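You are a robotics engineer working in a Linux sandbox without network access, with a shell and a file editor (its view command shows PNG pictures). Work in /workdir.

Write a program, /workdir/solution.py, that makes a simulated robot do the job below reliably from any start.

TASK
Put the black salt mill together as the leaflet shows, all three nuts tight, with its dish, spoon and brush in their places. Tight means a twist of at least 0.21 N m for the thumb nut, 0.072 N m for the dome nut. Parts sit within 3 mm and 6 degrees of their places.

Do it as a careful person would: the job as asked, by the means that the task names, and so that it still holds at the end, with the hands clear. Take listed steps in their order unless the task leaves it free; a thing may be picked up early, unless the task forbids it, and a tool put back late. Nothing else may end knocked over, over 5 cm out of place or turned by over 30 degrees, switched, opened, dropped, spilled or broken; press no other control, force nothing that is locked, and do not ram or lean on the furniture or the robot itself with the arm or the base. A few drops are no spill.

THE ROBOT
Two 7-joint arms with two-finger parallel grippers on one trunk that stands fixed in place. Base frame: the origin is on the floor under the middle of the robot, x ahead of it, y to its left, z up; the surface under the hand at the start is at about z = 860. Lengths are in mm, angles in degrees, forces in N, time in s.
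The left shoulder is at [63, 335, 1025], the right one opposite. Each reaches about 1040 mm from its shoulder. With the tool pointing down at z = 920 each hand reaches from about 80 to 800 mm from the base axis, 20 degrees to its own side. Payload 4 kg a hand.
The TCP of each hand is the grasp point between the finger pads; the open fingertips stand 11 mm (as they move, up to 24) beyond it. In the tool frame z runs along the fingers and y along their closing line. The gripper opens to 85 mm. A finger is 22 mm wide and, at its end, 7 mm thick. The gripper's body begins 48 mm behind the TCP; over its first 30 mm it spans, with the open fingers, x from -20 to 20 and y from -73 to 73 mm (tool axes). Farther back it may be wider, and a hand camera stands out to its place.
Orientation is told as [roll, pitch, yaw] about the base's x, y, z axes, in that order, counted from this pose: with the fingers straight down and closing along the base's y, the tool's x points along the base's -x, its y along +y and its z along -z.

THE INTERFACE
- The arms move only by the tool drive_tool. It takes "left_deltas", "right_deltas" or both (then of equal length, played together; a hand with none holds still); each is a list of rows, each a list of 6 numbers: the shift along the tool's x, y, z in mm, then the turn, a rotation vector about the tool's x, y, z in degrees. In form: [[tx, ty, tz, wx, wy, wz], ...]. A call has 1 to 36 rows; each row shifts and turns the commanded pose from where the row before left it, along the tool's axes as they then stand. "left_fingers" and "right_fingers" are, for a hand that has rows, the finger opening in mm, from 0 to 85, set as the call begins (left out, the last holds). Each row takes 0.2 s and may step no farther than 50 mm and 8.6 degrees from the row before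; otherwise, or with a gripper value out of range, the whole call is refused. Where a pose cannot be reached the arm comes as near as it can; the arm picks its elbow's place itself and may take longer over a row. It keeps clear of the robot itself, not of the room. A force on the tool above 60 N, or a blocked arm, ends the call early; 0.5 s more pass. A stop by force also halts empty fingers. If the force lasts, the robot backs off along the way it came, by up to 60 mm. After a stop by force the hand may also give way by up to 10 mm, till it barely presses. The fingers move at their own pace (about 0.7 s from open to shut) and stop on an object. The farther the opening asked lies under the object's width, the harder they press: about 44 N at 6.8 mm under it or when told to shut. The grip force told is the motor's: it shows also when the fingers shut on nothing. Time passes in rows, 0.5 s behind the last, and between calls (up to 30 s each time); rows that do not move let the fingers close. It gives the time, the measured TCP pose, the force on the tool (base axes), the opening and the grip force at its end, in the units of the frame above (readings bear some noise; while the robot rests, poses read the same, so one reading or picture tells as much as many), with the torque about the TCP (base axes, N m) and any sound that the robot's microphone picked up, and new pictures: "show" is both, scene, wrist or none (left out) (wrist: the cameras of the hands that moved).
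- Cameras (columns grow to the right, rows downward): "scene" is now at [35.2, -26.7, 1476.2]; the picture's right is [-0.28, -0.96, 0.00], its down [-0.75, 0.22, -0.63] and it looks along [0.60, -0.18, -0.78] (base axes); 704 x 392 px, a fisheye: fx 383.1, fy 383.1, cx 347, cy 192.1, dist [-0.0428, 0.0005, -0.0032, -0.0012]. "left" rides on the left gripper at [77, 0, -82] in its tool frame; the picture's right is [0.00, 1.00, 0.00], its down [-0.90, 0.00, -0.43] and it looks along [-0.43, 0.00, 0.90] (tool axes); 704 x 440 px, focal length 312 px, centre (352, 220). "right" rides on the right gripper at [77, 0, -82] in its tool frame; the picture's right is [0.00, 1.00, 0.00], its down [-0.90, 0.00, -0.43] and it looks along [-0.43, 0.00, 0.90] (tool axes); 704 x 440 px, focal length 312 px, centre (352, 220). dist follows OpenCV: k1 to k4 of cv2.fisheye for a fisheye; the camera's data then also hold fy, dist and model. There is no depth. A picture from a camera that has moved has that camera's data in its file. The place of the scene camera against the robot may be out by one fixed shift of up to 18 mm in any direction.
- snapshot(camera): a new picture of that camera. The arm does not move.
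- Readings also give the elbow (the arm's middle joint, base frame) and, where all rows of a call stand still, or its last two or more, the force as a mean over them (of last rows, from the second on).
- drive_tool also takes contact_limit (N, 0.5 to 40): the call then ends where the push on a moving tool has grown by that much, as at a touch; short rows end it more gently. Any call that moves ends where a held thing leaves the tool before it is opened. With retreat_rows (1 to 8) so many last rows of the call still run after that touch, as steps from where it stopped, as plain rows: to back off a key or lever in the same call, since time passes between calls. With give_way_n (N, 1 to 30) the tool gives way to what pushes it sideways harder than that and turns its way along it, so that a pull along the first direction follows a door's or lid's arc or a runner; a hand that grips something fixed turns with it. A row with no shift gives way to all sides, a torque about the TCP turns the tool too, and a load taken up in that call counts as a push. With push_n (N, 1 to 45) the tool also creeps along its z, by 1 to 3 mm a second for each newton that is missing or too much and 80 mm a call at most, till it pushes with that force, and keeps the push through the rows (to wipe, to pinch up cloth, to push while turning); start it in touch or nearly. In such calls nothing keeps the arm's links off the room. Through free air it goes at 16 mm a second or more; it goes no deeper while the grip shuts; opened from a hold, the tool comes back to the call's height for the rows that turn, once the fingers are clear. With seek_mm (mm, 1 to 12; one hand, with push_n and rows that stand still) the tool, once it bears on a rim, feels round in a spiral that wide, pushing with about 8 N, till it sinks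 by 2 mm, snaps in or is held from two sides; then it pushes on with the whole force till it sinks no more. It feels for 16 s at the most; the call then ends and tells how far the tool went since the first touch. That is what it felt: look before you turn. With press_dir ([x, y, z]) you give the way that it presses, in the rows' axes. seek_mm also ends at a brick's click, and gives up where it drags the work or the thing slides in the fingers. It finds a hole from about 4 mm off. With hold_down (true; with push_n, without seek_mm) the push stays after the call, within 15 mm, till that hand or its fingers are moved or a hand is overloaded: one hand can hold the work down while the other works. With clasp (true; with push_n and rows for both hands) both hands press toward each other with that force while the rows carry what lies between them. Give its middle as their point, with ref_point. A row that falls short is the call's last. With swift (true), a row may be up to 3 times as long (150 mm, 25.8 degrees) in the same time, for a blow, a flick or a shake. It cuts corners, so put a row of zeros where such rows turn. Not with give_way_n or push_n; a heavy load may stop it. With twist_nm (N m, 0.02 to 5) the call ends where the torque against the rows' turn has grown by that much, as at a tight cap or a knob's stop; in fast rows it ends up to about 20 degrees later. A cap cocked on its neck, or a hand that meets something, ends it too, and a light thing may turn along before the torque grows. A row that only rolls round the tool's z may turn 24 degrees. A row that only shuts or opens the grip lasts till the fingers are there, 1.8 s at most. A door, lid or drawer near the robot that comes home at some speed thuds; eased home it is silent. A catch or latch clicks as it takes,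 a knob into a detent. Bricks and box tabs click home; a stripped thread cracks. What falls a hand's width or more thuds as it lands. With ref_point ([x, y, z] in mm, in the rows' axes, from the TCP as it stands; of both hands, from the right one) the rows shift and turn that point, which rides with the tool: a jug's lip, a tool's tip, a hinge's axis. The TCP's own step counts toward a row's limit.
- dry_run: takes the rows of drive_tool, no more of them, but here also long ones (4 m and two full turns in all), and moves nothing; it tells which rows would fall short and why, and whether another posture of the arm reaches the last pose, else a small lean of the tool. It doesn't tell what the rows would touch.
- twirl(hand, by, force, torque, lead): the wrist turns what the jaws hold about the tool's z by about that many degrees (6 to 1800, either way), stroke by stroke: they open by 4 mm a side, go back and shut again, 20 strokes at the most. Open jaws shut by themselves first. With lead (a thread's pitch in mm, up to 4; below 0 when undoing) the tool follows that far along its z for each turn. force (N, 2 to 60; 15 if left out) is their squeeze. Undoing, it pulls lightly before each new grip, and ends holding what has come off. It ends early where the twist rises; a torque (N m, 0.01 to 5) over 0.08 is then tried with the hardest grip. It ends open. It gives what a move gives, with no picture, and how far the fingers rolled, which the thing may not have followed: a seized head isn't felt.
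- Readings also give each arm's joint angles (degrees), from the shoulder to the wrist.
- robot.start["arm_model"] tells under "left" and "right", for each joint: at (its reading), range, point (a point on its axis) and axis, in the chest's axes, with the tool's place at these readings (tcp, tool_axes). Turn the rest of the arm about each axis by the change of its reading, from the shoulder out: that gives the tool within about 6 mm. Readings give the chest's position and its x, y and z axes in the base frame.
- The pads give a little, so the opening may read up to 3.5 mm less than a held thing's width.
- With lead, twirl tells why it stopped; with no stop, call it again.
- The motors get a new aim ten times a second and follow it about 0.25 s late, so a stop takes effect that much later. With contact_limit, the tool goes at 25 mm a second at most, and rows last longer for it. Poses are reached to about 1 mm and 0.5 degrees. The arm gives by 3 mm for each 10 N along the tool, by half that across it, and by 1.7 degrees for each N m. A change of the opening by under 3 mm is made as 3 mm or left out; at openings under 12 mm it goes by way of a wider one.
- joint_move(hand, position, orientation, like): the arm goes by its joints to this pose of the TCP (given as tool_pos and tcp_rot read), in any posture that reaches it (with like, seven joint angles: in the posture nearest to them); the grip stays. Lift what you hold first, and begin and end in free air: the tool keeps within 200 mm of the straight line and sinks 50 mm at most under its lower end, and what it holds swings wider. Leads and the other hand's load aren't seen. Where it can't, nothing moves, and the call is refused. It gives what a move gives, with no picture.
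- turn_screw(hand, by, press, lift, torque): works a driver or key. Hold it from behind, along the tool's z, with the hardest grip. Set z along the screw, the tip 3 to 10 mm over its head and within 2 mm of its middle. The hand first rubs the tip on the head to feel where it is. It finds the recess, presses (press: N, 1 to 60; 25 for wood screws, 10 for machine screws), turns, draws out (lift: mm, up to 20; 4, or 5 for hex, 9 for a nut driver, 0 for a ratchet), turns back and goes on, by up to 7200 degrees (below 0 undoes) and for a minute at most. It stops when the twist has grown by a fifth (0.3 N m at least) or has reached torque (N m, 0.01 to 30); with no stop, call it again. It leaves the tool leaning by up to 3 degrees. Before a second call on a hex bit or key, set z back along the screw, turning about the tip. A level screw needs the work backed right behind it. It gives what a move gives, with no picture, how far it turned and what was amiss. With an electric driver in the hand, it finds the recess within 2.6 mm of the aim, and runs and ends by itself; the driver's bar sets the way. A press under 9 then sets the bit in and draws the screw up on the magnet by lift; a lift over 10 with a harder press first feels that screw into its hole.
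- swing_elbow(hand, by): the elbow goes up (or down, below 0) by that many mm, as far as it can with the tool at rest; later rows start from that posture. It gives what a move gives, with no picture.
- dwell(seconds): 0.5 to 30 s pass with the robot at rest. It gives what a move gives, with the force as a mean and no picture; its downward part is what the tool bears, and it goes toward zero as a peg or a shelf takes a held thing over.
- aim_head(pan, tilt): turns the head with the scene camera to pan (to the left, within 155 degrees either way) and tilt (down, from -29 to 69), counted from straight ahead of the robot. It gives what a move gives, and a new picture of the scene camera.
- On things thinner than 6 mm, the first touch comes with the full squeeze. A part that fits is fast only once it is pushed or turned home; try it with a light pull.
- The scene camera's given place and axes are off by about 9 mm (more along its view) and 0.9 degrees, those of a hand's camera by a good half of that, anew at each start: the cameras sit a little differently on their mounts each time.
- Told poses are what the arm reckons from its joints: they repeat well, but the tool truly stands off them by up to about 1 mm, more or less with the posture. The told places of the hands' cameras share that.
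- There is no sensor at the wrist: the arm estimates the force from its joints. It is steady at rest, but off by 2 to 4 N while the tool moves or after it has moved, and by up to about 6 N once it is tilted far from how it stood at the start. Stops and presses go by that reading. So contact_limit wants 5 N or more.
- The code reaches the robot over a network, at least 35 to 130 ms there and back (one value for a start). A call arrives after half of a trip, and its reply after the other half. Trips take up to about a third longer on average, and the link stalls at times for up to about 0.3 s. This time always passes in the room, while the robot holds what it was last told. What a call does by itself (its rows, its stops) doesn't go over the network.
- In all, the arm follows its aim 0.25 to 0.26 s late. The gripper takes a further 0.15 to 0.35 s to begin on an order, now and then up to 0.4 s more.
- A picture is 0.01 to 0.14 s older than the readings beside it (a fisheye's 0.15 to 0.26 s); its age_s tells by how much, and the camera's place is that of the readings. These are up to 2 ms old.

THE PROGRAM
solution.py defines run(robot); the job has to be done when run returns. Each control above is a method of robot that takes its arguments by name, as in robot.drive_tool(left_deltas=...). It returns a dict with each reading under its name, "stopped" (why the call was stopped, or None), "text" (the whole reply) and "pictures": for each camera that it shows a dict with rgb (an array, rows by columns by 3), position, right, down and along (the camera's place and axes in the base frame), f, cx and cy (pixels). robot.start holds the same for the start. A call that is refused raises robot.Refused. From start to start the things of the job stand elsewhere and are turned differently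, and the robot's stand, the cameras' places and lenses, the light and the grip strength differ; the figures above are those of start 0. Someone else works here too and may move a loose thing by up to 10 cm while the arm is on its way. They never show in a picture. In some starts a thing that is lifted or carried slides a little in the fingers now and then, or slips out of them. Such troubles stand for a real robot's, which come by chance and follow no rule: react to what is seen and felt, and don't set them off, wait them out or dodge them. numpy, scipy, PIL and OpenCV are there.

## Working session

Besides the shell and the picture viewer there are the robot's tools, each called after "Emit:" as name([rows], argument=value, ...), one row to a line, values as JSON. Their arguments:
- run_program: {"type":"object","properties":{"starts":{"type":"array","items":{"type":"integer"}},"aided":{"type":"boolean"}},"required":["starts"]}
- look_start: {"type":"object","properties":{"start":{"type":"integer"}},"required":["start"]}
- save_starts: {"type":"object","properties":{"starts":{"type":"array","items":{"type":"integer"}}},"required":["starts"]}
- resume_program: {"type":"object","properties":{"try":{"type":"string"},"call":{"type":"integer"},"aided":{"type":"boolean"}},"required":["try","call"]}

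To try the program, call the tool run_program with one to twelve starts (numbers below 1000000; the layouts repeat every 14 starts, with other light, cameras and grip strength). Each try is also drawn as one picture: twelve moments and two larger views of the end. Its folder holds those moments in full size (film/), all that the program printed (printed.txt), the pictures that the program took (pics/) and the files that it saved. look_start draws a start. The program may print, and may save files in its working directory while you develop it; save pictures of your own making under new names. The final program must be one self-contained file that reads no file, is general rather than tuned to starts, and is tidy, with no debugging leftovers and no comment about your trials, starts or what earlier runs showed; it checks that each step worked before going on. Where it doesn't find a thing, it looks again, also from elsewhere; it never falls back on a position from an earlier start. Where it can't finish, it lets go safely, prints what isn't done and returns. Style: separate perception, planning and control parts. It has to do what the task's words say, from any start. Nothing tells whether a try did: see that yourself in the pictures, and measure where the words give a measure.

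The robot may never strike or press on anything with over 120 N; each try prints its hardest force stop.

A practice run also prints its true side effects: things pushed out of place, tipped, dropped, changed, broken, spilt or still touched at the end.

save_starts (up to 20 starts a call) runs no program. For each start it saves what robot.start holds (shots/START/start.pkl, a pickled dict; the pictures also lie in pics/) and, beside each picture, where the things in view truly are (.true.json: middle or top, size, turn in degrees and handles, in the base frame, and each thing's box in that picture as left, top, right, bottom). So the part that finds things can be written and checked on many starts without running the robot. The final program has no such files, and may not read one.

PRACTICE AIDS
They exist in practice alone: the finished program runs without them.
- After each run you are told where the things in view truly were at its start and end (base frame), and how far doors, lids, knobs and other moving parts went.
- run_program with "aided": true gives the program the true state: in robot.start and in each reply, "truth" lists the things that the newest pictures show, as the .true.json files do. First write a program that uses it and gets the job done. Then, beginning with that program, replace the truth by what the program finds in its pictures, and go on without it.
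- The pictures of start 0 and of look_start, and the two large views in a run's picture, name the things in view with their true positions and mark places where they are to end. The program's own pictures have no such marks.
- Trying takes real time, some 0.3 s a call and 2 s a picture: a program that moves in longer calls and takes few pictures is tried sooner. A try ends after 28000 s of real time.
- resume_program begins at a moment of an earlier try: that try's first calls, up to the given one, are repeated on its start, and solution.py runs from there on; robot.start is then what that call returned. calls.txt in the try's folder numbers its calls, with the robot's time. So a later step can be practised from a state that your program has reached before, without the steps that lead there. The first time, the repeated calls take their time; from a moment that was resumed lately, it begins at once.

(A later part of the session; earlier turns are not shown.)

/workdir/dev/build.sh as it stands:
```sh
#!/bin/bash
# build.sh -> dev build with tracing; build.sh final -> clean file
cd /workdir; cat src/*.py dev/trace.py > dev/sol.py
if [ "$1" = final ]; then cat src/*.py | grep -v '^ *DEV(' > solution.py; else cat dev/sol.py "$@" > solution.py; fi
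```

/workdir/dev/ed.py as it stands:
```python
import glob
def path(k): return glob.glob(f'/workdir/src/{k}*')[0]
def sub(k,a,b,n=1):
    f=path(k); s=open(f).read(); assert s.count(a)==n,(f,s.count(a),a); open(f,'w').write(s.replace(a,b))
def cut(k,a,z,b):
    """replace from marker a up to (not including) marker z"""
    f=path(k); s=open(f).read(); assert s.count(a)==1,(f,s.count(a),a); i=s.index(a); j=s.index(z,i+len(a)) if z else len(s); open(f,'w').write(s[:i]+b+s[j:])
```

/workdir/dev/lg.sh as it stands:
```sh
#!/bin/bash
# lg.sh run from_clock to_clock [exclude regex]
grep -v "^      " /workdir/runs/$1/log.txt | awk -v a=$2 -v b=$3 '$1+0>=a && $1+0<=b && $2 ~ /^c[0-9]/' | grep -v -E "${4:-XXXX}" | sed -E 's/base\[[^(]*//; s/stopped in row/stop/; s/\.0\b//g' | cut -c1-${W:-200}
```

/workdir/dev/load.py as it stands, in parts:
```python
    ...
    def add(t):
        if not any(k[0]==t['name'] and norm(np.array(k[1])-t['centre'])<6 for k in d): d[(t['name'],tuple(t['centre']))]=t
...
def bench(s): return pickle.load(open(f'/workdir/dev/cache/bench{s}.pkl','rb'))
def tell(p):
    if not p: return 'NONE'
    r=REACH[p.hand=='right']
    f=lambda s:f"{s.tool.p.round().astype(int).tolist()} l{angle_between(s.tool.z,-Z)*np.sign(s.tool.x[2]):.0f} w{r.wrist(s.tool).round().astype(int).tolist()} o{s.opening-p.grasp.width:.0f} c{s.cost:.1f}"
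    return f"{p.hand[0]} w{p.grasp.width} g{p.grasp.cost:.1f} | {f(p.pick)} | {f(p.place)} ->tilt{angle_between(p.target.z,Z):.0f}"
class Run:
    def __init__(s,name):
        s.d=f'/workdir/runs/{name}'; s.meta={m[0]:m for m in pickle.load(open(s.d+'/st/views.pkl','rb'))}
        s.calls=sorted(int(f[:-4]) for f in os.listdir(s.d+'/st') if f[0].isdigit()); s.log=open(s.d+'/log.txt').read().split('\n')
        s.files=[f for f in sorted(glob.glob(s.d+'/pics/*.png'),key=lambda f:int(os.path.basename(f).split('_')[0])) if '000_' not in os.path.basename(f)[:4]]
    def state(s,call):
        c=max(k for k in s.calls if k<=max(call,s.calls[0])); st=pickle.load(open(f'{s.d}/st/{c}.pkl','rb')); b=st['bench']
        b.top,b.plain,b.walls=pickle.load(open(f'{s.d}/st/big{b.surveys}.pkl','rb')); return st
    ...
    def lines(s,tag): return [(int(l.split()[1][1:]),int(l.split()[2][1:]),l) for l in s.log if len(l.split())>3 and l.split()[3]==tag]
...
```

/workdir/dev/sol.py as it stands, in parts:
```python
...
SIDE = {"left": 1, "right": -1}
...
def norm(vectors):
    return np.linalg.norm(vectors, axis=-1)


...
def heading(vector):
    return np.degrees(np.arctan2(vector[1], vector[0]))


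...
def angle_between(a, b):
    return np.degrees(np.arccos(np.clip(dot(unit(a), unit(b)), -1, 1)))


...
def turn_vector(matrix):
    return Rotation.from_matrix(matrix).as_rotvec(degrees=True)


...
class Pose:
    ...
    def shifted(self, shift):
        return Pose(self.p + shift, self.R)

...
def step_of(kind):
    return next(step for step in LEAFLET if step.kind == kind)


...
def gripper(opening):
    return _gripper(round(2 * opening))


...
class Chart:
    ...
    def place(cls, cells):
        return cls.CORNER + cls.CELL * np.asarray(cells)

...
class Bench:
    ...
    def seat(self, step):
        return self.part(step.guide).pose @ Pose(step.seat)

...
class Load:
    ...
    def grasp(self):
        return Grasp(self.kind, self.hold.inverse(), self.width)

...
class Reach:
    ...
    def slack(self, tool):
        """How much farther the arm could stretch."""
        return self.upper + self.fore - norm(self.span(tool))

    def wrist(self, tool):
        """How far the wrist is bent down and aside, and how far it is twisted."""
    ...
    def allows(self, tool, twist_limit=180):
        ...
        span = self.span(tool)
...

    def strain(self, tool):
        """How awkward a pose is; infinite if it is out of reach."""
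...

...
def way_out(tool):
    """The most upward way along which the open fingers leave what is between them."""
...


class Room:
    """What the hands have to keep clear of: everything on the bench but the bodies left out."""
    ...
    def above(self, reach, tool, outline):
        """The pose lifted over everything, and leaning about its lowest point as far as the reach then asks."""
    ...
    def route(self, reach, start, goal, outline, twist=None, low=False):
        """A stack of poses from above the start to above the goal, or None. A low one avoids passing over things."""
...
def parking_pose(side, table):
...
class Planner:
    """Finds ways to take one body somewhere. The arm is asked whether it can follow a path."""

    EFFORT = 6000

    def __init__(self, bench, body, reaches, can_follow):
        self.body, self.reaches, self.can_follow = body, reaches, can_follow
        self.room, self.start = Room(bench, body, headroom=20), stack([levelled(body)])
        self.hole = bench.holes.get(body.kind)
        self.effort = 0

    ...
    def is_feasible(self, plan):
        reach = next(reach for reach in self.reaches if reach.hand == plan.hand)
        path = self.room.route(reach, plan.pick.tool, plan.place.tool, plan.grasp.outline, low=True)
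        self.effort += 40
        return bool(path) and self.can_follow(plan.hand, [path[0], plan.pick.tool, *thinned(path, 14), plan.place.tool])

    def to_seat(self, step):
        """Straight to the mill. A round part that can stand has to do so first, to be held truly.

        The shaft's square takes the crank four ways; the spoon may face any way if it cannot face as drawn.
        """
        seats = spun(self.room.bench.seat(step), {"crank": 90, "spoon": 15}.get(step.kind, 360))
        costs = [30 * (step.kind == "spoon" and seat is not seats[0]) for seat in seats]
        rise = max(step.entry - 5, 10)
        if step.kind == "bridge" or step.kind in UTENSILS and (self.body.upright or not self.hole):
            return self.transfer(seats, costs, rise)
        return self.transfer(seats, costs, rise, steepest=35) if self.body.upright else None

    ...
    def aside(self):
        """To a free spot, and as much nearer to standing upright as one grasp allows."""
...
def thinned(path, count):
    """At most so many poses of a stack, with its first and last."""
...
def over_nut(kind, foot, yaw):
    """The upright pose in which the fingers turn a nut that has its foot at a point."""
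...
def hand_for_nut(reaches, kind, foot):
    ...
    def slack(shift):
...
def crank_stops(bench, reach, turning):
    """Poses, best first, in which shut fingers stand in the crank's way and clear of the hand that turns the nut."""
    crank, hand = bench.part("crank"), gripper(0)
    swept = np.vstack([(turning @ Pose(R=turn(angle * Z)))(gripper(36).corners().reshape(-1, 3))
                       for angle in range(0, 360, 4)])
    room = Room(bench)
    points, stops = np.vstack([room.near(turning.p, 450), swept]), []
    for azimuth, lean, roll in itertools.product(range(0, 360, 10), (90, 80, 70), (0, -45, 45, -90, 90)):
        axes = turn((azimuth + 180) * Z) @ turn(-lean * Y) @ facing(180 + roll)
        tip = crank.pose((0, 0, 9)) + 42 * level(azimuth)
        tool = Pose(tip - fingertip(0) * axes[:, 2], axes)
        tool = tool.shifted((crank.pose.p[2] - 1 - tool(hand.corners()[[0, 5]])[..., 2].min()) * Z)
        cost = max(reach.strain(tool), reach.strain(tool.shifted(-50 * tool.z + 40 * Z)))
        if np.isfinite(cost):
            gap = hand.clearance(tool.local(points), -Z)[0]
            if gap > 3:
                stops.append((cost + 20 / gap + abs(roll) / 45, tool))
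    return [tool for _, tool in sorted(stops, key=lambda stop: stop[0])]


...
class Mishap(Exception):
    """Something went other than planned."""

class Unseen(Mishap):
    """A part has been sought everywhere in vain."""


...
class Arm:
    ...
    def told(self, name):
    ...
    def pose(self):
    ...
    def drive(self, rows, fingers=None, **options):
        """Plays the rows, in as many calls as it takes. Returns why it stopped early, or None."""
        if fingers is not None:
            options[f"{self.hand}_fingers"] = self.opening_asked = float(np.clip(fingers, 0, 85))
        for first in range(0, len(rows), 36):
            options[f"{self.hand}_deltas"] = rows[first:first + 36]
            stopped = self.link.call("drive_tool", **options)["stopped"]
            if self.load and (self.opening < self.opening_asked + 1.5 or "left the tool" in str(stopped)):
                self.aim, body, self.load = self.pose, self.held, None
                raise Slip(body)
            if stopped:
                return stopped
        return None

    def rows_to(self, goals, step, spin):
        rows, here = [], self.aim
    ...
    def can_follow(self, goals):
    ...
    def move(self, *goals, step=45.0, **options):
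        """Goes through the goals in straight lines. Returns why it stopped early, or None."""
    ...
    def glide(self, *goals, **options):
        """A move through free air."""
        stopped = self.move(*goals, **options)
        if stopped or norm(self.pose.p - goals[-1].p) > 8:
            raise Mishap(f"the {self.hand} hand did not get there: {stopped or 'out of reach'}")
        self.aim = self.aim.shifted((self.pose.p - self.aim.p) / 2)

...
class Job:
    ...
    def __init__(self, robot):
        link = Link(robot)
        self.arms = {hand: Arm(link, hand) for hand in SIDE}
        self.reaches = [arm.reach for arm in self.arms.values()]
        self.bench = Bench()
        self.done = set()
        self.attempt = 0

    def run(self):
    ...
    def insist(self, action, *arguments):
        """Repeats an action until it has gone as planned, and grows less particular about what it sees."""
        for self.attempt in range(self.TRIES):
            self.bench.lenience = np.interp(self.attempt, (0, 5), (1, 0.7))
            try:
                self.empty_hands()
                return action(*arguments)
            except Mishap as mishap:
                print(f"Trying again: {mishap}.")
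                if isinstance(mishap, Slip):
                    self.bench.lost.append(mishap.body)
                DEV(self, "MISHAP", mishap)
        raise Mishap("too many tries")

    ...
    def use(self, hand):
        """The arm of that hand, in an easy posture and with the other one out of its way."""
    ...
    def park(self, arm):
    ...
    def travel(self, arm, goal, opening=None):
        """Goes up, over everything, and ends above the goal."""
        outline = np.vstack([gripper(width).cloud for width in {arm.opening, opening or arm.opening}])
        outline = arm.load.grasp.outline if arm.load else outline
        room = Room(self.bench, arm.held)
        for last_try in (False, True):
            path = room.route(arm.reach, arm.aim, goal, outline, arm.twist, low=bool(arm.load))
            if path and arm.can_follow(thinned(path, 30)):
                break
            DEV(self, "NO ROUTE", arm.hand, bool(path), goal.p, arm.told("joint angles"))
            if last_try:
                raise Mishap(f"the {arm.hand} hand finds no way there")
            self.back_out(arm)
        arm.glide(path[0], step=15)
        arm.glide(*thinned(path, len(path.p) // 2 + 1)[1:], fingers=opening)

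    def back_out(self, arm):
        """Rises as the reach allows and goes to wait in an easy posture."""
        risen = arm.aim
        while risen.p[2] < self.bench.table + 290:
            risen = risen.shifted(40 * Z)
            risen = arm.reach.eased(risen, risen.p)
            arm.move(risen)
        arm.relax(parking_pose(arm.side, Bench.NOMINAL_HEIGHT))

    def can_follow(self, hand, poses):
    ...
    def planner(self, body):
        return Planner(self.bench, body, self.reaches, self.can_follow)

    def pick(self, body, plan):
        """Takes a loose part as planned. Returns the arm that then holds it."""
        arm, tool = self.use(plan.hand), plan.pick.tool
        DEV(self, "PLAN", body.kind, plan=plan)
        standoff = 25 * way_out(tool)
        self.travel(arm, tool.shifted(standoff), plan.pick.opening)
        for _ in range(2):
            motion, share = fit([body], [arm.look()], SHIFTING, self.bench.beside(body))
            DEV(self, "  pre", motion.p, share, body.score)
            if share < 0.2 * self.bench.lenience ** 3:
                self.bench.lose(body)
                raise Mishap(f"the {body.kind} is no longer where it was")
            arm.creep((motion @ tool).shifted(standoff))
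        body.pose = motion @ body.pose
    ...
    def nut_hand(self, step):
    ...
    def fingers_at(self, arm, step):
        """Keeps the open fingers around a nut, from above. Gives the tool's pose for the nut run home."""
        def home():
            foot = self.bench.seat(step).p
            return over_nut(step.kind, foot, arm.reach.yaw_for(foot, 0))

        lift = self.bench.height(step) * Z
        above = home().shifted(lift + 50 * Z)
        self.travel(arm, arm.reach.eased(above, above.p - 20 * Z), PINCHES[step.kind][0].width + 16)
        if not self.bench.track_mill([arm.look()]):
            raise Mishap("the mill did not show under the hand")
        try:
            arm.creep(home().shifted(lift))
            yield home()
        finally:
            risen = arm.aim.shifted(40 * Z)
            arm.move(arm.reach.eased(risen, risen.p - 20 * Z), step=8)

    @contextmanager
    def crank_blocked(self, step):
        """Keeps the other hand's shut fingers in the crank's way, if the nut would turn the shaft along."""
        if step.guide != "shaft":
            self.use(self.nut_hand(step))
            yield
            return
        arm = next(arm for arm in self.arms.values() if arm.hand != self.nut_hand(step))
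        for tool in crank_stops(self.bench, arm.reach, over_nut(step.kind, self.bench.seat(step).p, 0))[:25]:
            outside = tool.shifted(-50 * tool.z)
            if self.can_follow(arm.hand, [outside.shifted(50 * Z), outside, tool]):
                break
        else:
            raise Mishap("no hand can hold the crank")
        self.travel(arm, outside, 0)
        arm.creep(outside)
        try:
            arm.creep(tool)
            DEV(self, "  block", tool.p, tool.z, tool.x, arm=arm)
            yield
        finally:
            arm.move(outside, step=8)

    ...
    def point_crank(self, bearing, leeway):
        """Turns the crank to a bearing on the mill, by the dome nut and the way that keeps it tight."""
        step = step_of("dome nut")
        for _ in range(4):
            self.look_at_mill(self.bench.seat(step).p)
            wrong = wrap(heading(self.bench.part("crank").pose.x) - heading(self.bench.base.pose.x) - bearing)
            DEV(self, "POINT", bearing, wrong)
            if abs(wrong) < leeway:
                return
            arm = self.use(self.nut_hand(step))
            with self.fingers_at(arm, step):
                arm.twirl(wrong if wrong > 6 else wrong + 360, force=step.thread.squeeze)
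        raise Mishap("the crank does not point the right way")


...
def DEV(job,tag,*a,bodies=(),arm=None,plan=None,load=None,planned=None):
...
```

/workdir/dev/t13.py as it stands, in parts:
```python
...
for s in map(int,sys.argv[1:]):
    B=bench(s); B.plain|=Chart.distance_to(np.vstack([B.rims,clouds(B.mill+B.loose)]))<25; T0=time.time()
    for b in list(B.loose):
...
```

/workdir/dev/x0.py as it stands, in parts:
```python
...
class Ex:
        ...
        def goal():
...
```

```bash
cd /workdir && W=210 dev/lg.sh 020_start43 150 400 | head -24; echo; W=210 dev/lg.sh 020_start36 150 400 | head -14; grep -B6 -A3 "finds no way" runs/020_start36/log.txt | cut -c1-220
```

```text
158 c118 p28   drawn | off[0 0 0] F[-2.3 -0.8 -1] w63.3 stop 12 (right han
169 c128 p30   mill 0.05 [1.3 -2.8 0]
269 c230 p54 SURVEY 860.8 [] 
269 c230 p54 MISHAP the mill is no longer where it was
312 c238 p56   mill 0.5 [-0.76 0.65 -0]
312 c238 p56 SHIFT None
334 c253 p59   recognise dish[439.3 131 896.6] t0 s0.74 (true d[-0 1 -2] t0)
334 c253 p59 LOCATE dish dish[439.1 131.4 896.7] t0 s0.74 (true d[-0 1 -2] t0) dish[439.3 131 896.6] t0 s0.74 (true d[-0 1 -2] t0)
334 c254 p59 PLAN dish left w57.4 g1.8 | [439 131 917] l-0 w[55 0 -58] o16 c0 | [598 -24 913] l-0 w[80 0 15] o16 c0 ->tilt0
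342 c258 p60   pre [0.17 -0.11 -0] 0.57 0.74
343 c260 p61   pre [-0.02 -0.03 -0] 0.57 0.74
348 c263 p61   gripped 57.1 57.4 | off[-0.1 0.09 0.09] F[0 -1.4 2.5] w57.1 
348 c264 p62   taken hold-plan[-0.04 -0.08 0.05] [0.2 -0.42 0]
356 c269 p63   slide 0.46 0.47 0.05 False
356 c269 p63   mill 0.57 [2.1 -1.2 -0]
356 c269 p63   hover (true d[-1 1 -2] t0 y101) | off[0.29 0.32 0.34] F[0.8 -2.2 0.3] w57.1 
359 c271 p64   slide 0.46 0.46 0.1 False
359 c271 p64   mill 0.54 [-0.49 -0.16 -0]
359 c271 p64   hover (true d[-0 1 -2] t0 y101) | off[0.23 -0.23 -0.04] F[-0.5 -2.2 0.6] w57.1 
362 c273 p64   down -0.48 [0.15 -0.5 -0.48] | off[0.17 -0.35 3.5] F[-1.3 -2.1 5.5] w57.1 
376 c284 p66   mill 0.53 [-0.16 0.21 -0]
376 c284 p66   over 0.5 [0.82 -0.67 0.3] 0.16 [-0.07 0.07 -0.56]
376 c284 p66 DONE dish[599.8 -26 892.9] t0 s0.48 (true d[-1 1 -1] t0)
390 c296 p69   recognise pillar[528.1 218.1 904.4] t0 s0.98 (true d[-0 1 -0] t0)

156 c118 p28   mill 0.41 [0.76 -0.02 -0]
156 c118 p28 SHIFT [-46 0 0]
169 c124 p28   drawn | off[0 0 0] F[10.6 -0.3 0.3] w67 
182 c134 p30   mill 0.18 [2.8 4 0]
279 c233 p54 SURVEY 860.9 [] 
279 c233 p54 MISHAP the mill is no longer where it was
324 c244 p56   mill 0.44 [0.6 -0.39 -0]
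324 c244 p56 SHIFT None
338 c256 p59   recognise dish[580.8 295.6 896.6] t0 s0.73 (true d[0 1 -2] t0)
338 c256 p59 LOCATE dish dish[580.7 295.7 897.2] t0 s0.67 (true d[0 1 -2] t0) dish[580.8 295.6 896.6] t0 s0.73 (true d[0 1 -2] t0)
338 c257 p59 PLAN dish left w57.4 g1.8 | [581 296 917] l0 w[63 0 -64] o16 c0 | [573 60 914] l-0 w[70 0 -14] o16 c0 ->tilt0
343 c261 p60   pre [0.1 0.1 -0] 0.49 0.73
345 c263 p61   pre [0.13 0.3 0] 0.43 0.73
349 c266 p61   gripped 56.9 57.4 | off[0 0.15 -0.19] F[0.1 0.6 2.2] w56.9 
584 c433 p99   recognise thumb nut[504.6 541.5 867.8] t180 s0.53 (true d[0 0 -1.0] t180)
584 c433 p99 LOCATE thumb nut thumb nut[504.3 541.4 868.0] t180 s0.50 (true d[1.0 1.0 -1.0] t180) thumb nut[504.6 541.5 867.8] t180 s0.53 (true d[0 0 -1.0] t180)
584 c434 p99 PLAN thumb nut left w29.6 g10.5 | [502 557 884] l60 w[105 -40 -100] o16 c6.0 | [520 545 892] l-30 w[99 11 -33] o16 c2.0 ->tilt90
584 c434 p99 NO ROUTE left False [502.2 557.3 908.6] [-8.9 32.2 41.2 88.0 -34.1 72.4 -67.4]
598 c440 p99   relaxed left [-26.6 13.2 10.5 76.0 -2.5 91.2 46.8] | off[0 0 0] F[-0.4 1.9 -0.8] w85.3 
598 c440 p99 NO ROUTE left False [502.2 557.3 908.6] [-26.6 13.2 10.5 76.0 -2.5 91.2 46.8]
598 c440 p99 MISHAP the left hand finds no way there
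613 c452 p102   recognise thumb nut[429.4 305.2 874.1] t59 s0.57 (true d[-0 1.0 -0] t59)
613 c452 p102 LOCATE thumb nut thumb nut[429.5 305.4 874.4] t61 s0.48 (true d[-0 1.0 -0] t59) thumb nut[429.4 305.2 874.1] t59 s0.57 (true d[-0 1.0 -0] t59)
613 c453 p102 PLAN thumb nut left w29.6 g4.6 | [417 304 893] l19 w[17 4 10] o16 c3.8 | [581 322 907] l-40 w[100 26 -68] o16 c2.8 ->tilt0
```

```bash
cd /workdir && W=210 dev/lg.sh 020_start41 2395 2500; grep -E "^ *(124[4-9]|125[0-4])\b" runs/020_start41/calls.txt | cut -c1-420; echo; W=210 dev/lg.sh 020_start43 100 160 | tail -4;  grep -E "^ *(11[3-9])\b" runs/020_start43/calls.txt | cut -c1-420; grep -h -A1 -E "SHIFT \[" runs/0{16,17,18,19,20}*/log.txt | cut -c1-140
```

```text
2407 c1237 p270   twirl 60 0.11 [594.9 12.1 1043.6] 2 | off[0 0 0] F[-0.4 0.3 2.2] w32.4 the twist at the wrist rose 
2420 c1239 p270   twirl 60 0.11 [595 12.7 1043.7] 2 | off[0 0 0] F[0.3 0.6 -0.6] w32.4 the twist at the wrist rose 
2432 c1241 p270   twirl 30 0.15 [594.4 11.8 1044] 2 | off[0 0 0] F[-1.7 0.8 2.8] w32.7 the twist at the wrist rose 
2442 c1247 p270 MISHAP the right hand did not get there: out of reach
2444 c1250 p270 MISHAP the right hand did not get there: out of reach
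2446 c1253 p270 MISHAP the right hand did not get there: out of reach
2448 c1256 p270 MISHAP the right hand did not get there: out of reach
2450 c1259 p270 MISHAP the right hand did not get there: out of reach
2452 c1262 p270 MISHAP the right hand did not get there: out of reach
2454 c1265 p270 MISHAP the right hand did not get there: out of reach
2469 c1271 p270 END real 3619.8 129 466
1244 2439.7 s drive_tool
1245 2439.9 s dry_run
1246 2440.9 s drive_tool
1247 2441.8 s drive_tool
1248 2442.0 s dry_run
1249 2443.0 s drive_tool
1250 2443.8 s drive_tool
1251 2444.0 s dry_run
1252 2445.0 s drive_tool
1253 2445.9 s drive_tool
1254 2446.1 s dry_run

101 c104 p26 SURVEY 860.7 [] 
143 c112 p28   mill 0.5 [-0.56 0.86 -0]
143 c112 p28 SHIFT [-46 0 0]
158 c118 p28   drawn | off[0 0 0] F[-2.3 -0.8 -1] w63.3 stop 12 (right han
113 143.6 s dry_run
114 144.6 s drive_tool
115 149.2 s drive_tool
116 153.7 s drive_tool
117 155.3 s drive_tool
118 158.1 s drive_tool
119 159.3 s drive_tool
162 c118 p28 SHIFT [-46.0 0 0]
179 c124 p28   drawn | off[0 0 0] F[7.6 0.4 -1.5] w66.1 
--
157 c119 p28 SHIFT [-46.0 0 0]
168 c123 p28 MISHAP the left hand did not get there: stopped in row 16 (left hand): the force on the tool changed by as much as was asked; t
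--
177 c131 p30 SHIFT [-46.0 0 0]
188 c135 p30 MISHAP the left hand did not get there: stopped in row 15 (left hand): the force on the tool changed by as much as was asked; t
--
197 c143 p32 SHIFT [-46.0 0 0]
207 c147 p32 MISHAP the left hand did not get there: stopped in row 13 (left hand): the force on the tool changed by as much as was asked; t
--
216 c155 p34 SHIFT [-46.0 0 0]
227 c159 p34 MISHAP the left hand did not get there: stopped in row 15 (left hand): the force on the tool changed by as much as was asked; t
--
236 c167 p36 SHIFT [-46.0 0 0]
247 c171 p36 MISHAP the left hand did not get there: stopped in row 14 (left hand): the force on the tool changed by as much as was asked; t
--
256 c179 p38 SHIFT [-46.0 0 0]
266 c183 p38 MISHAP the left hand did not get there: stopped in row 15 (left hand): the force on the tool changed by as much as was asked; t
--
275 c191 p40 SHIFT [-46.0 0 0]
286 c195 p40 MISHAP the left hand did not get there: stopped in row 14 (left hand): the force on the tool changed by as much as was asked; t
--
295 c203 p42 SHIFT [-46.0 0 0]
306 c207 p42 MISHAP the left hand did not get there: stopped in row 15 (left hand): the force on the tool changed by as much as was asked; t
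--
143 c112 p28 SHIFT [-46.0 0 0]
160 c118 p28   drawn | off[0 0 0] F[8.5 -3.8 1.6] w65.7 
--
157 c119 p28 SHIFT [-46.0 0 0]
171 c125 p28   drawn | off[0 0 0] F[9.3 -1.1 -0.7] w66.9 
--
219 c163 p38 SHIFT [-39.8 -23.0 0]
231 c169 p38   drawn | off[1.8 3.4 0.37] F[6.9 5.4 1.5] w66.8 
--
156 c118 p28 SHIFT [-46.0 0 0]
169 c124 p28   drawn | off[0 0 0] F[10.6 -0.3 0.3] w67.0 
--
156 c115 p28 SHIFT [-46.0 0 0]
173 c121 p28   drawn | off[0 0 0] F[9.0 1.1 -0.8] w66.0 
--
143 c112 p28 SHIFT [-46.0 0 0]
158 c118 p28   drawn | off[0 0 0] F[-2.3 -0.8 -1.0] w63.3 stopped in row 12 (right han
```

View /workdir/runs/020_start41/film.png

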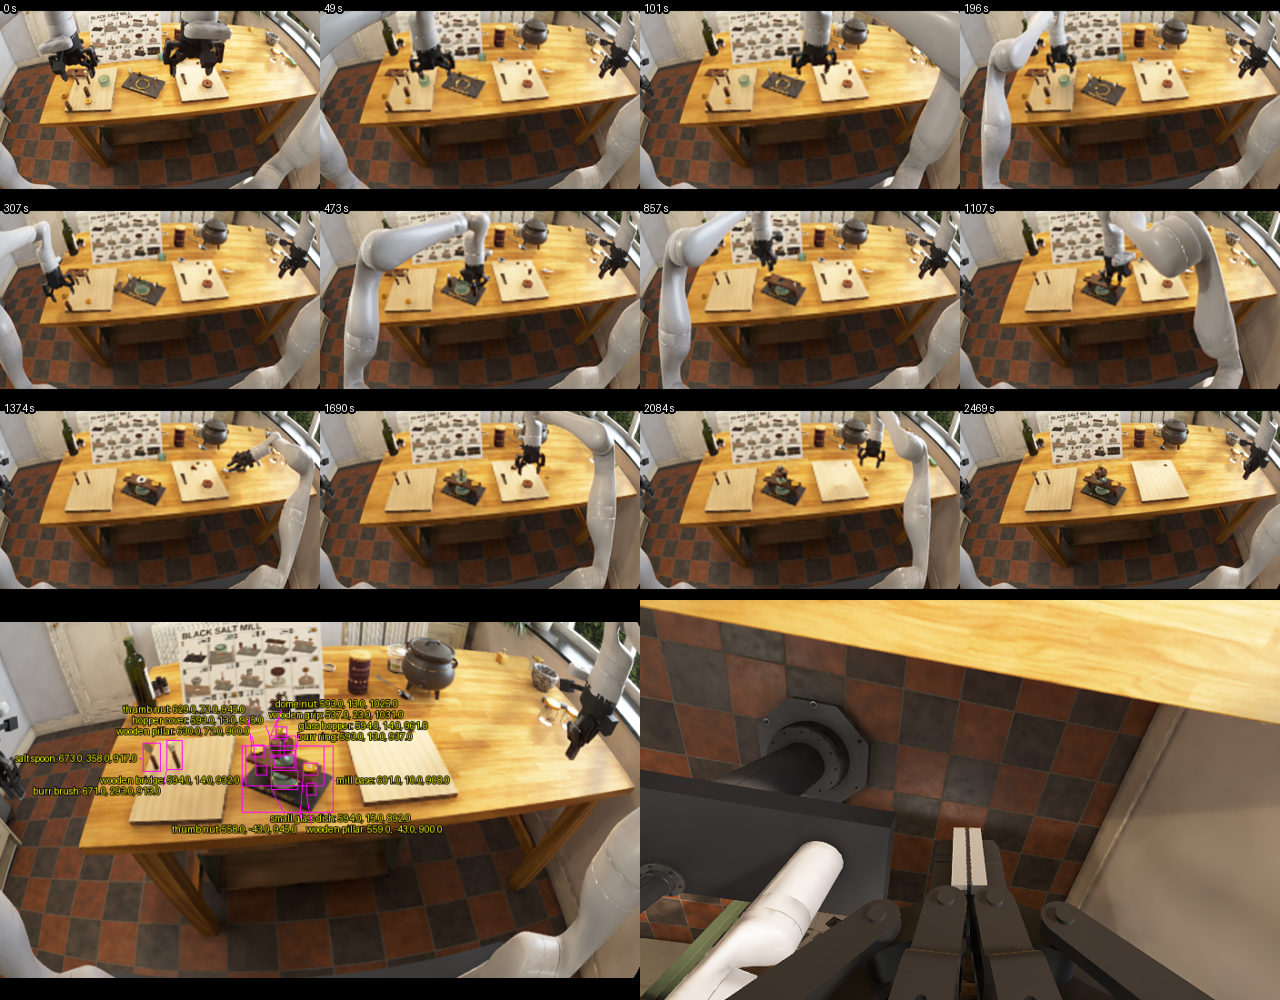

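```bash
cd /workdir/dev && tail -12 ../runs/020_start41/calls.txt | tr '\n' ';'; ls ../runs/020_start41 ../runs/020_start41/film; cat > t35.py <<'E'
from load import *
r=Run('020_start41')
print(r.meta[270][6])
for c in (1247,1250,1265,1271):
    s=r.state(c)
    for h,R in zip(SIDE,REACH):
        a=s['arms'][h][2]; print(c,h,a.p,a.z,R.wrist(a),R.slack(a))
s=r.state(1247); a=s['arms']['right'][2]; R=REACH[1]
p=Room(s['bench']).route(R,a,parking_pose(-1,860),gripper(33).cloud)
print(len(p.p),p.p[:4],R.wrist(p[:4]))
E
python3 t35.py
```

```text
1260 2450.2 s dry_run;1261 2451.2 s drive_tool;1262 2452.1 s drive_tool;1263 2452.3 s dry_run;1264 2453.5 s drive_tool;1265 2454.3 s drive_tool;1266 2454.5 s dry_run;1267 2455.5 s drive_tool;1268 2461.3 s drive_tool;1269 2461.5 s dry_run;1270 2462.5 s drive_tool;1271 2468.8 s drive_tool;../runs/020_start41:
calls.txt
film
film.png
log.txt
pics
printed.txt
solution.py
st

../runs/020_start41/film:
00_0s.png
01_49s.png
02_101s.png
03_196s.png
04_307s.png
05_473s.png
06_857s.png
07_1107s.png
08_1374s.png
09_1690s.png
10_2084s.png
11_2469s.png
[28.3, 45.9, -10.3, 28.2, 8.1, 102.9, -2.5]
1247 left [ 594.17   14.21 1083.5 ] [ 0.03 -0.02 -1.  ] [102.41   0.   -23.41] 23.099156171842424
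1247 right [ 497.    69.2 1027.2] [ 0.85 -0.49 -0.17] [101.75 -73.98 -56.53] 154.41361825357149
1250 left [ 594.17   14.21 1083.5 ] [ 0.03 -0.02 -1.  ] [102.41   0.   -23.41] 23.099156171842424
1250 right [ 497.    69.2 1027.2] [ 0.85 -0.49 -0.17] [102.03 -73.91 -56.51] 153.88896492054323
1265 left [ 594.17   14.21 1083.5 ] [ 0.03 -0.02 -1.  ] [102.41   0.   -23.41] 23.099156171842424
1265 right [ 497.    69.2 1027.2] [ 0.85 -0.49 -0.17] [101.75 -73.98 -56.53] 154.41361825357149
1271 left [ 398.88  560.23 1130.07] [ 0.  0. -1.] [ 90.89   0.   -44.19] 152.2861560170967
1271 right [ 400.25 -558.89 1129.14] [ 0.  0. -1.] [90.74  0.   43.93] 152.6284266498061
55 [[ 497.     69.2  1029.1 ]
 [ 495.2    57.55 1031.01]
 [ 493.41   45.9  1032.91]
 [ 491.61   34.24 1034.81]] [[101.97  96.61  91.68  87.16]
 [-73.98 -73.27 -72.48 -71.62]
 [-56.31 -57.07 -57.64 -58.04]]
```

```bash
cd /workdir/dev && export OMP_NUM_THREADS=1 OPENBLAS_NUM_THREADS=1; cat > t36.py <<'E'
from load import *
st=step_of('dome nut'); seen=set()
for d in sorted(glob.glob('/workdir/runs/0[12]*/st/views.pkl'),reverse=True):
    name=d.split('/')[3]; k=int(name.split('start')[1])%14
    if name<'016' or k in seen: continue
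    r=Run(name); L=[c for c,p,l in r.lines('DONE') if 'DONE grip' in l]
    if not L: continue
    seen.add(k); B=r.state(L[0])['bench']; foot=B.seat(st).p; T=hand_for_nut(REACH,'dome nut',foot); R=REACH[T is REACH[0]]
    S=crank_stops(B,R,over_nut('dome nut',foot,0))
    f=lambda t:f"az{heading(-t.z)%360:.0f} l{angle_between(t.z,-Z):.0f} w{R.wrist(t).round().astype(int).tolist()} s{R.strain(t):.1f}"
    print(k,R.hand,len(S),f(S[0]),'|',f(S[min(10,len(S)-1)]),'| az range',sorted({round(heading(-t.z)%360) for t in S})[::100],max(round(heading(-t.z)%360) for t in S))
E
python3 t36.py
```

```text
1 left 65 az90 l80 w[54, -80, -54] s9.0 | az100 l80 w[-5, -77, -53] s12.5 | az range [80] 210
13 right 73 az150 l80 w[87, -77, -55] s8.8 | az260 l70 w[19, 68, -38] s8.3 | az range [150] 280
12 right 80 az280 l80 w[72, 79, 52] s8.9 | az290 l70 w[95, 67, 141] s9.8 | az range [150] 290
10 left 107 az80 l80 w[92, -78, -46] s8.8 | az90 l70 w[42, -70, -138] s9.9 | az range [80] 170
8 right 66 az280 l80 w[86, 78, 53] s8.8 | az270 l80 w[28, 80, 98] s9.9 | az range [150] 280
7 left 88 az80 l80 w[73, -79, -50] s8.9 | az90 l80 w[12, -78, -5] s10.6 | az range [70] 210
6 left 67 az80 l80 w[65, -79, -53] s9.0 | az90 l70 w[23, -68, -141] s10.2 | az range [70] 150
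0 left 108 az80 l80 w[80, -79, -43] s8.9 | az90 l70 w[34, -69, -135] s9.8 | az range [80] 180
9 left 50 az80 l80 w[83, -77, -57] s8.8 | az90 l80 w[27, -80, -102] s10.1 | az range [70] 120
4 right 52 az280 l80 w[66, 79, 57] s8.9 | az270 l70 w[22, 69, 143] s10.3 | az range [240] 290
3 left 120 az90 l80 w[57, -80, -50] s9.0 | az100 l70 w[20, -67, -138] s10.4 | az range [80] 190
11 left 53 az80 l80 w[85, -77, -57] s8.8 | az90 l80 w[30, -80, -102] s10.0 | az range [80] 210
5 left 43 az90 l80 w[42, -80, -59] s9.0 | az90 l80 w[42, -80, -150] s11.6 | az range [90] 210
2 left 89 az90 l80 w[41, -80, -53] s9.0 | az200 l80 w[42, 80, 97] s9.9 | az range [80] 210
```

```bash
cd /workdir/dev && export OMP_NUM_THREADS=1 OPENBLAS_NUM_THREADS=1; python3 - <<'E'
from ed import *
sub('46','''    """Poses, best first, in which shut fingers stand in the crank's way and clear of the hand that turns the nut."""
''','''    """Poses, best first, in which shut fingers bar the crank's way from their side, clear of the turning hand."""
''')
sub('46','''    for azimuth, lean, roll in itertools.product(range(0, 360, 10), (90, 80, 70), (0, -45, 45, -90, 90)):
''','''    azimuths = SIDE[reach.hand] * np.arange(50, 140, 10)
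    for azimuth, lean, roll in itertools.product(azimuths, (90, 80, 70), (0, -45, 45, -90, 90)):
''')
cut('70','''        if step.guide != "shaft":
            self.use''','''            outside = tool.shifted''','''        turner = self.use(self.nut_hand(step))
        if step.guide != "shaft":
            yield
            return
        arm = next(arm for arm in self.arms.values() if arm is not turner)
        stops = crank_stops(self.bench, arm.reach, over_nut(step.kind, self.bench.seat(step).p, 0))
        for tool in stops[self.attempt // 2:][:25]:
''')
sub('70','''        finally:
            arm.move(outside, step=8)
''','''        finally:
            with suppress(Mishap):
                self.park(turner)
            arm.move(outside, step=8)
''')
sub('60','''class Unseen(Mishap):''','''class FellShort(Mishap):
    """An arm could not go all the way."""


class Unseen(Mishap):''')
sub('60','''        if stopped or norm(self.pose.p - goals[-1].p) > 8:
            raise Mishap(f"the {self.hand} hand did not get there: {stopped or 'out of reach'}")
''','''        if stopped:
            raise Mishap(f"the {self.hand} hand did not get there: {stopped}")
        if norm(self.pose.p - goals[-1].p) > 8:
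            raise FellShort(f"the {self.hand} hand does not reach so far")
''')
cut('70','''            if path and arm.can_follow(thinned(path, 30)):''','''    def back_out''','''            if path and arm.can_follow(thinned(path, 30)):
                with suppress(FellShort):
                    arm.glide(path[0], step=15)
                    arm.glide(*thinned(path, len(path.p) // 2 + 1)[1:], fingers=opening)
                    return
            DEV(self, "NO ROUTE", arm.hand, bool(path), goal.p, arm.told("joint angles"))
            if last_try:
                raise Mishap(f"the {arm.hand} hand finds no way there")
            self.back_out(arm)

''')
# planner: approach check and no third try of the same pick
sub('44','''    """Finds ways to take one body somewhere. The arm is asked whether it can follow a path."""
''','''    """Finds ways to take one body somewhere, leaving out picks that have been tried twice.

    The arm is asked whether it can follow a path.
    """
''')
sub('44','''    def __init__(self, bench, body, reaches, can_follow):
        self.body, self.reaches, self.can_follow = body, reaches, can_follow
''','''    def __init__(self, bench, body, reaches, can_follow, tried=()):
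        self.body, self.reaches, self.can_follow, self.tried = body, reaches, can_follow, tried
''')
cut('44','''        reach = next(reach for reach in self.reaches if reach.hand == plan.hand)''','''    def to_seat''','''        reach, pick = next(reach for reach in self.reaches if reach.hand == plan.hand), plan.pick.tool
        repeats = sum(norm(pick.p - tool.p) + norm(turn_vector(pick.R @ tool.R.T)) < 20 for tool in self.tried)
        if repeats > 1 or not reach.allows(self.room.above(reach, pick.shifted(25 * Z), gripper(85).cloud)):
            return False
        path = self.room.route(reach, pick, plan.place.tool, plan.grasp.outline, low=True)
        self.effort += 40
        return bool(path) and self.can_follow(plan.hand, [path[0], pick, *thinned(path, 14), plan.place.tool])

''')
sub('70','return Planner(self.bench, body, self.reaches, self.can_follow)','return Planner(self.bench, body, self.reaches, self.can_follow, self.picks)')
sub('70','''        self.attempt = 0
''','''        self.attempt, self.picks = 0, []
''')
sub('70','''        for self.attempt in range(self.TRIES):''','''        self.picks = []
        for self.attempt in range(self.TRIES):''')
sub('70','''        standoff = 25 * way_out(tool)
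''','''        self.picks.append(tool)
        standoff = 25 * way_out(tool)
''')
E
./build.sh; cat > t37.py <<'E'
from load import *
r=Run('020_start36'); s=r.state(433); B=s['bench']; b=min(B.loose,key=lambda b:norm(b.middle-(504,541,868)))
p=Planner(B,b,REACH,lambda *a:True).aside(); print(tell(p))
R=REACH[0]; g=p.pick.tool.shifted(25*way_out(p.pick.tool)); o=np.vstack([gripper(85).cloud,gripper(p.pick.opening).cloud])
print(R.wrist(Room(B).above(R,g,o)),bool(Room(B).route(R,parking_pose(1,860),g,o)),bool(Room(B).route(R,s['arms']['left'][2],g,o)))
t=time.time(); q=Planner(B,b,REACH,lambda *a:True,[p.pick.tool]*2).aside(); print(tell(q),time.time()-t)
b=next(b for b in B.loose if b.kind=='cover'); p=Planner(B,b,REACH,lambda *a:True).to_seat(step_of('cover')); print(tell(p))
t=time.time(); q=Planner(B,b,REACH,lambda *a:True,[p.pick.tool]*2).to_seat(step_of('cover')); print(tell(q),time.time()-t)
E
python3 t37.py; grep -c "NO ROUTE" ../runs/0{16,17,19,20}*/log.txt | grep -v ":0"; grep -h " dry " ../runs/0{16,17,19,20}*/log.txt | cut -c1-200 | head
```

```text
l w29.6 g11.0 | [498, 558, 882] l65 w[94, -50, -94] o16 c6.8 | [518, 545, 893] l-25 w[92, 10, -31] o16 c1.7 ->tilt90
[101.99 -49.79 -86.83] True True
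l w29.6 g4.5 | [505, 541, 887] l-0 w[55, 0, -62] o16 c0.0 | [576, 354, 906] l0 w[61, 0, 0] o16 c0.0 ->tilt180 1.8465406894683838
../runs/019_start20/log.txt:2
../runs/020_start36/log.txt:2Traceback (most recent call last):
  File "/workdir/dev/t37.py", line 7, in <module>
    b=next(b for b in B.loose if b.kind=='cover'); p=Planner(B,b,REACH,lambda *a:True).to_seat(step_of('cover')); print(tell(p))
                                                     ~~~~~~~~~~~~~~~~~~~~~~~~~~~~~~~~~~~~~~~~~^^^^^^^^^^^^^^^^^^
  File "/workdir/dev/sol.py", line 1930, in to_seat
    seats = spun(self.room.bench.seat(step), {"crank": 90, "spoon": 15}.get(step.kind, 360))
                 ~~~~~~~~~~~~~~~~~~~~^^^^^^
  File "/workdir/dev/sol.py", line 1348, in seat
    return self.part(step.guide).pose @ Pose(step.seat)
           ~~~~~~~~~^^^^^^^^^^^^
  File "/workdir/dev/sol.py", line 1342, in part
    return next(body for body in self.mill if body.kind == kind)
StopIteration
```

```bash
cd /workdir/dev && export OMP_NUM_THREADS=1 OPENBLAS_NUM_THREADS=1; python3 - <<'E'
from ed import *
sub('70','''        step = step_of("dome nut")
        for _ in range(4):''','''        step = step_of("dome nut")
        self.done.discard(step_of("crank"))
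        for _ in range(4):''')
sub('70','''            if abs(wrong) < leeway:
''','''            if abs(wrong) < leeway:
                self.done.add(step_of("crank"))
''')
E
./build.sh
sed -i 's/B=bench(s); B.plain/B=bench(s); B.holes={}; B.plain/' t13.py
(timeout 560 python3 t13.py 0 1 2 3 4 5 6 > /tmp/a.txt 2>&1 &  timeout 560 python3 t13.py 13 12 11 10 9 8 7 > /tmp/b.txt 2>&1; wait); cat /tmp/a.txt /tmp/b.txt | grep -v -E "brush 0 D" | sed -E 's/\[[0-9]{3}, -?[0-9]+, [0-9]+\] //g' | cut -c1-150
```

```text
0 clear hopper 91 r w50.4 g1.7 | l39 w[75, 37, 86] o16 c3.9 | l-50 w[99, -38, 84] o16 c4.7 ->tilt0
0 burr ring 64 A 2s r w42 g3.0 | l15 w[84, -14, 9] o16 c7.4 | l70 w[36, -70, -72] o16 c9.0 ->tilt0
0 spoon 0 D 16s l w4.3 g1.6 | l20 w[66, -20, -72] o16 c1.4 | l20 w[70, -15, -37] o16 c1.4 ->tilt0
0 total 43
1 shift [-46.   0.   0.]
1 spoon 0 D 14s l w4.3 g1.6 | l0 w[76, 0, 85] o16 c0.5 | l-0 w[87, 0, -36] o9 c0.8 ->tilt0
1 total 38
2 thumb nut 180 A 1s l w29.6 g9.9 | l55 w[68, -54, -68] o16 c5.6 | l-35 wo16 c3.4 ->tilt90
2 spoon 0 D 15s l w4.3 g2.9 | l10 w[75, 10, 82] o16 c1.1 | l10 w[80, 1, 4] o5 c3.5 ->tilt0
2 total 43
3 clear pillar 72 r w22.6 g5.0 | l52 w[67, 51, 40] o16 c9.4 | l-20 w[85, 19, -88] o16 c2.0 ->tilt0
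3 shift [-39.84 -23.     0.  ]
3 thumb nut 180 A 1s l w29.6 g10.5 | l60 w[93, -47, -91] o16 c6.2 | l-30 w[101, 11, -33] o16 c2.8 ->tilt90
3 spoon 0 D 15s l w4.3 g1.6 | l20 w[83, -20, -83] o16 c1.8 | l20 w[85, -19, -56] o16 c3.5 ->tilt0
3 total 48
4 spoon 0 D 14s l w4.3 g1.6 | l5 w[76, -5, -98] o16 c1.3 | l5 w[74, -5, -71] o9 c0.4 ->tilt0
4 total 40
5 clear thumb nut 44 l w29.6 g4.2 | l-19 w[74, 15, -62] o16 c1.8 | l25 w[34, 21, 49] o16 c1.7 ->tilt0
5 thumb nut 180 A 2s r w29.6 g9.6 | l50 w[69, 50, 50] o9 c6.7 | l-40 w[76, 40, -122] o16 c6.7 ->tilt90
5 spoon 0 D 16s l w4.3 g2.7 | l5 w[77, 5, 92] o16 c1.1 | l5 w[95, 4, 58] o16 c3.9 ->tilt0
5 total 43
6 clear shaft 99 r w9.8 g3.8 | l-29 w[89, -25, 83] o9 c2.8 | l70 w[85, 66, 66] o16 c8.0 ->tilt0
6 spoon 0 D 14s l w4.3 g1.6 | l15 w[78, -15, -89] o16 c1.7 | l15 w[83, -14, -57] o16 c2.0 ->tilt0
6 total 36
13 shift [-46.   0.   0.]
13 bridge 11 D 8s l w54 g3.0 | l20 w[67, 17, 58] o16 c1.9 | l30 w[82, -29, -78] o16 c2.6 ->tilt0
13 thumb nut 180 A 2s l w29.6 g11.0 | l65 w[92, -55, -81] o16 c6.7 | l-25 w[90, 14, -47] o16 c1.7 ->tilt90
13 shaft 99 A 2s r w9.8 g9.0 | l-32 w[72, 32, -83] o16 c5.7 | l70 w[84, 65, 70] o16 c7.3 ->tilt0
13 hopper 90 A 5s r w50.4 g2.9 | l-35 w[33, 13, -105] o9 c8.7 | l70 w[85, 66, 65] o16 c7.4 ->tilt0
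13 spoon 0 D 17s l w4.3 g1.6 | l-0 w[83, 0, 85] o16 c0.5 | l-0 w[99, 0, 88] o9 c5.6 ->tilt0
13 total 52
12 clear pillar 90 l w22.6 g1.7 | l-20 w[74, 17, -69] o16 c1.3 | l70 wo16 c7.7 ->tilt0
12 spoon 0 D 14s l w4.3 g1.8 | l-0 w[75, 0, 84] o16 c0.5 | l0 w[86, 0, 22] o9 c0.5 ->tilt0
12 total 41
11 thumb nut 180 A 2s r w29.6 g9.3 | l45 w[32, -45, -67] o16 c4.3 | l-45 w[70, 45, -121] o16 c6.1 ->tilt90
11 spoon 0 D 14s l w4.3 g1.8 | l0 w[74, 0, -85] o16 c0.5 | l-0 w[78, 0, 6] o9 c0.5 ->tilt0
11 total 40
10 crank 87 A 4s r w72.8 g11.7 | l12 w[32, -3, -1] o12 c1.2 | l-45 w[92, 35, -80] o12 c4.2 ->tilt30
10 spoon 0 D 14s l w4.3 g1.6 | l5 w[79, -5, -89] o16 c1.0 | l5 w[81, -1, -13] o9 c0.3 ->tilt0
10 total 44
9 spoon 0 D 14s l w4.3 g1.6 | l5 w[67, -5, -83] o16 c0.8 | l5 w[69, 1, 13] o9 c0.3 ->tilt0
9 total 36
8 shift [-46.   0.   0.]
8 thumb nut 180 A 2s l w29.6 g11.0 | l65 w[104, -45, -96] o16 c6.5 | l-25 w[92, 10, -31] o16 c1.7 ->tilt90
8 spoon 0 D 15s l w4.3 g1.6 | l-0 w[77, 0, 76] o16 c0.2 | l-0 w[90, 0, 34] o9 c2.1 ->tilt0
8 total 42
7 clear grip 180 r w23.4 g3.2 | l0 w[70, 0, -39] o16 c0.0 | l0 w[69, 0, 0] o16 c0.0 ->tilt180
7 shaft 98 A 1s r w9.8 g2.9 | l-28 w[98, 23, -76] o16 c3.9 | l70 w[84, -65, -70] o16 c7.3 ->tilt0
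7 spoon 0 D 14s l w4.3 g2.3 | l-0 w[75, 0, 95] o16 c0.9 | l0 w[85, 0, -82] o16 c0.4 ->tilt0
7 total 47
```

```bash
cd /workdir; dev/build.sh final; python3 dev/lint.py | grep -v unread; dev/build.sh; (nohup sh -c 'for i in $(seq 1 400); do free -m | awk "/Mem/{print \$3,\$7}"; sleep 15; done' > /tmp/mem.txt 2>&1 &) ; free -m | head -2
```

```text
2757 lines
               total        used        free      shared  buff/cache   available
Mem:            3987         365        3658          13         174        3621
```

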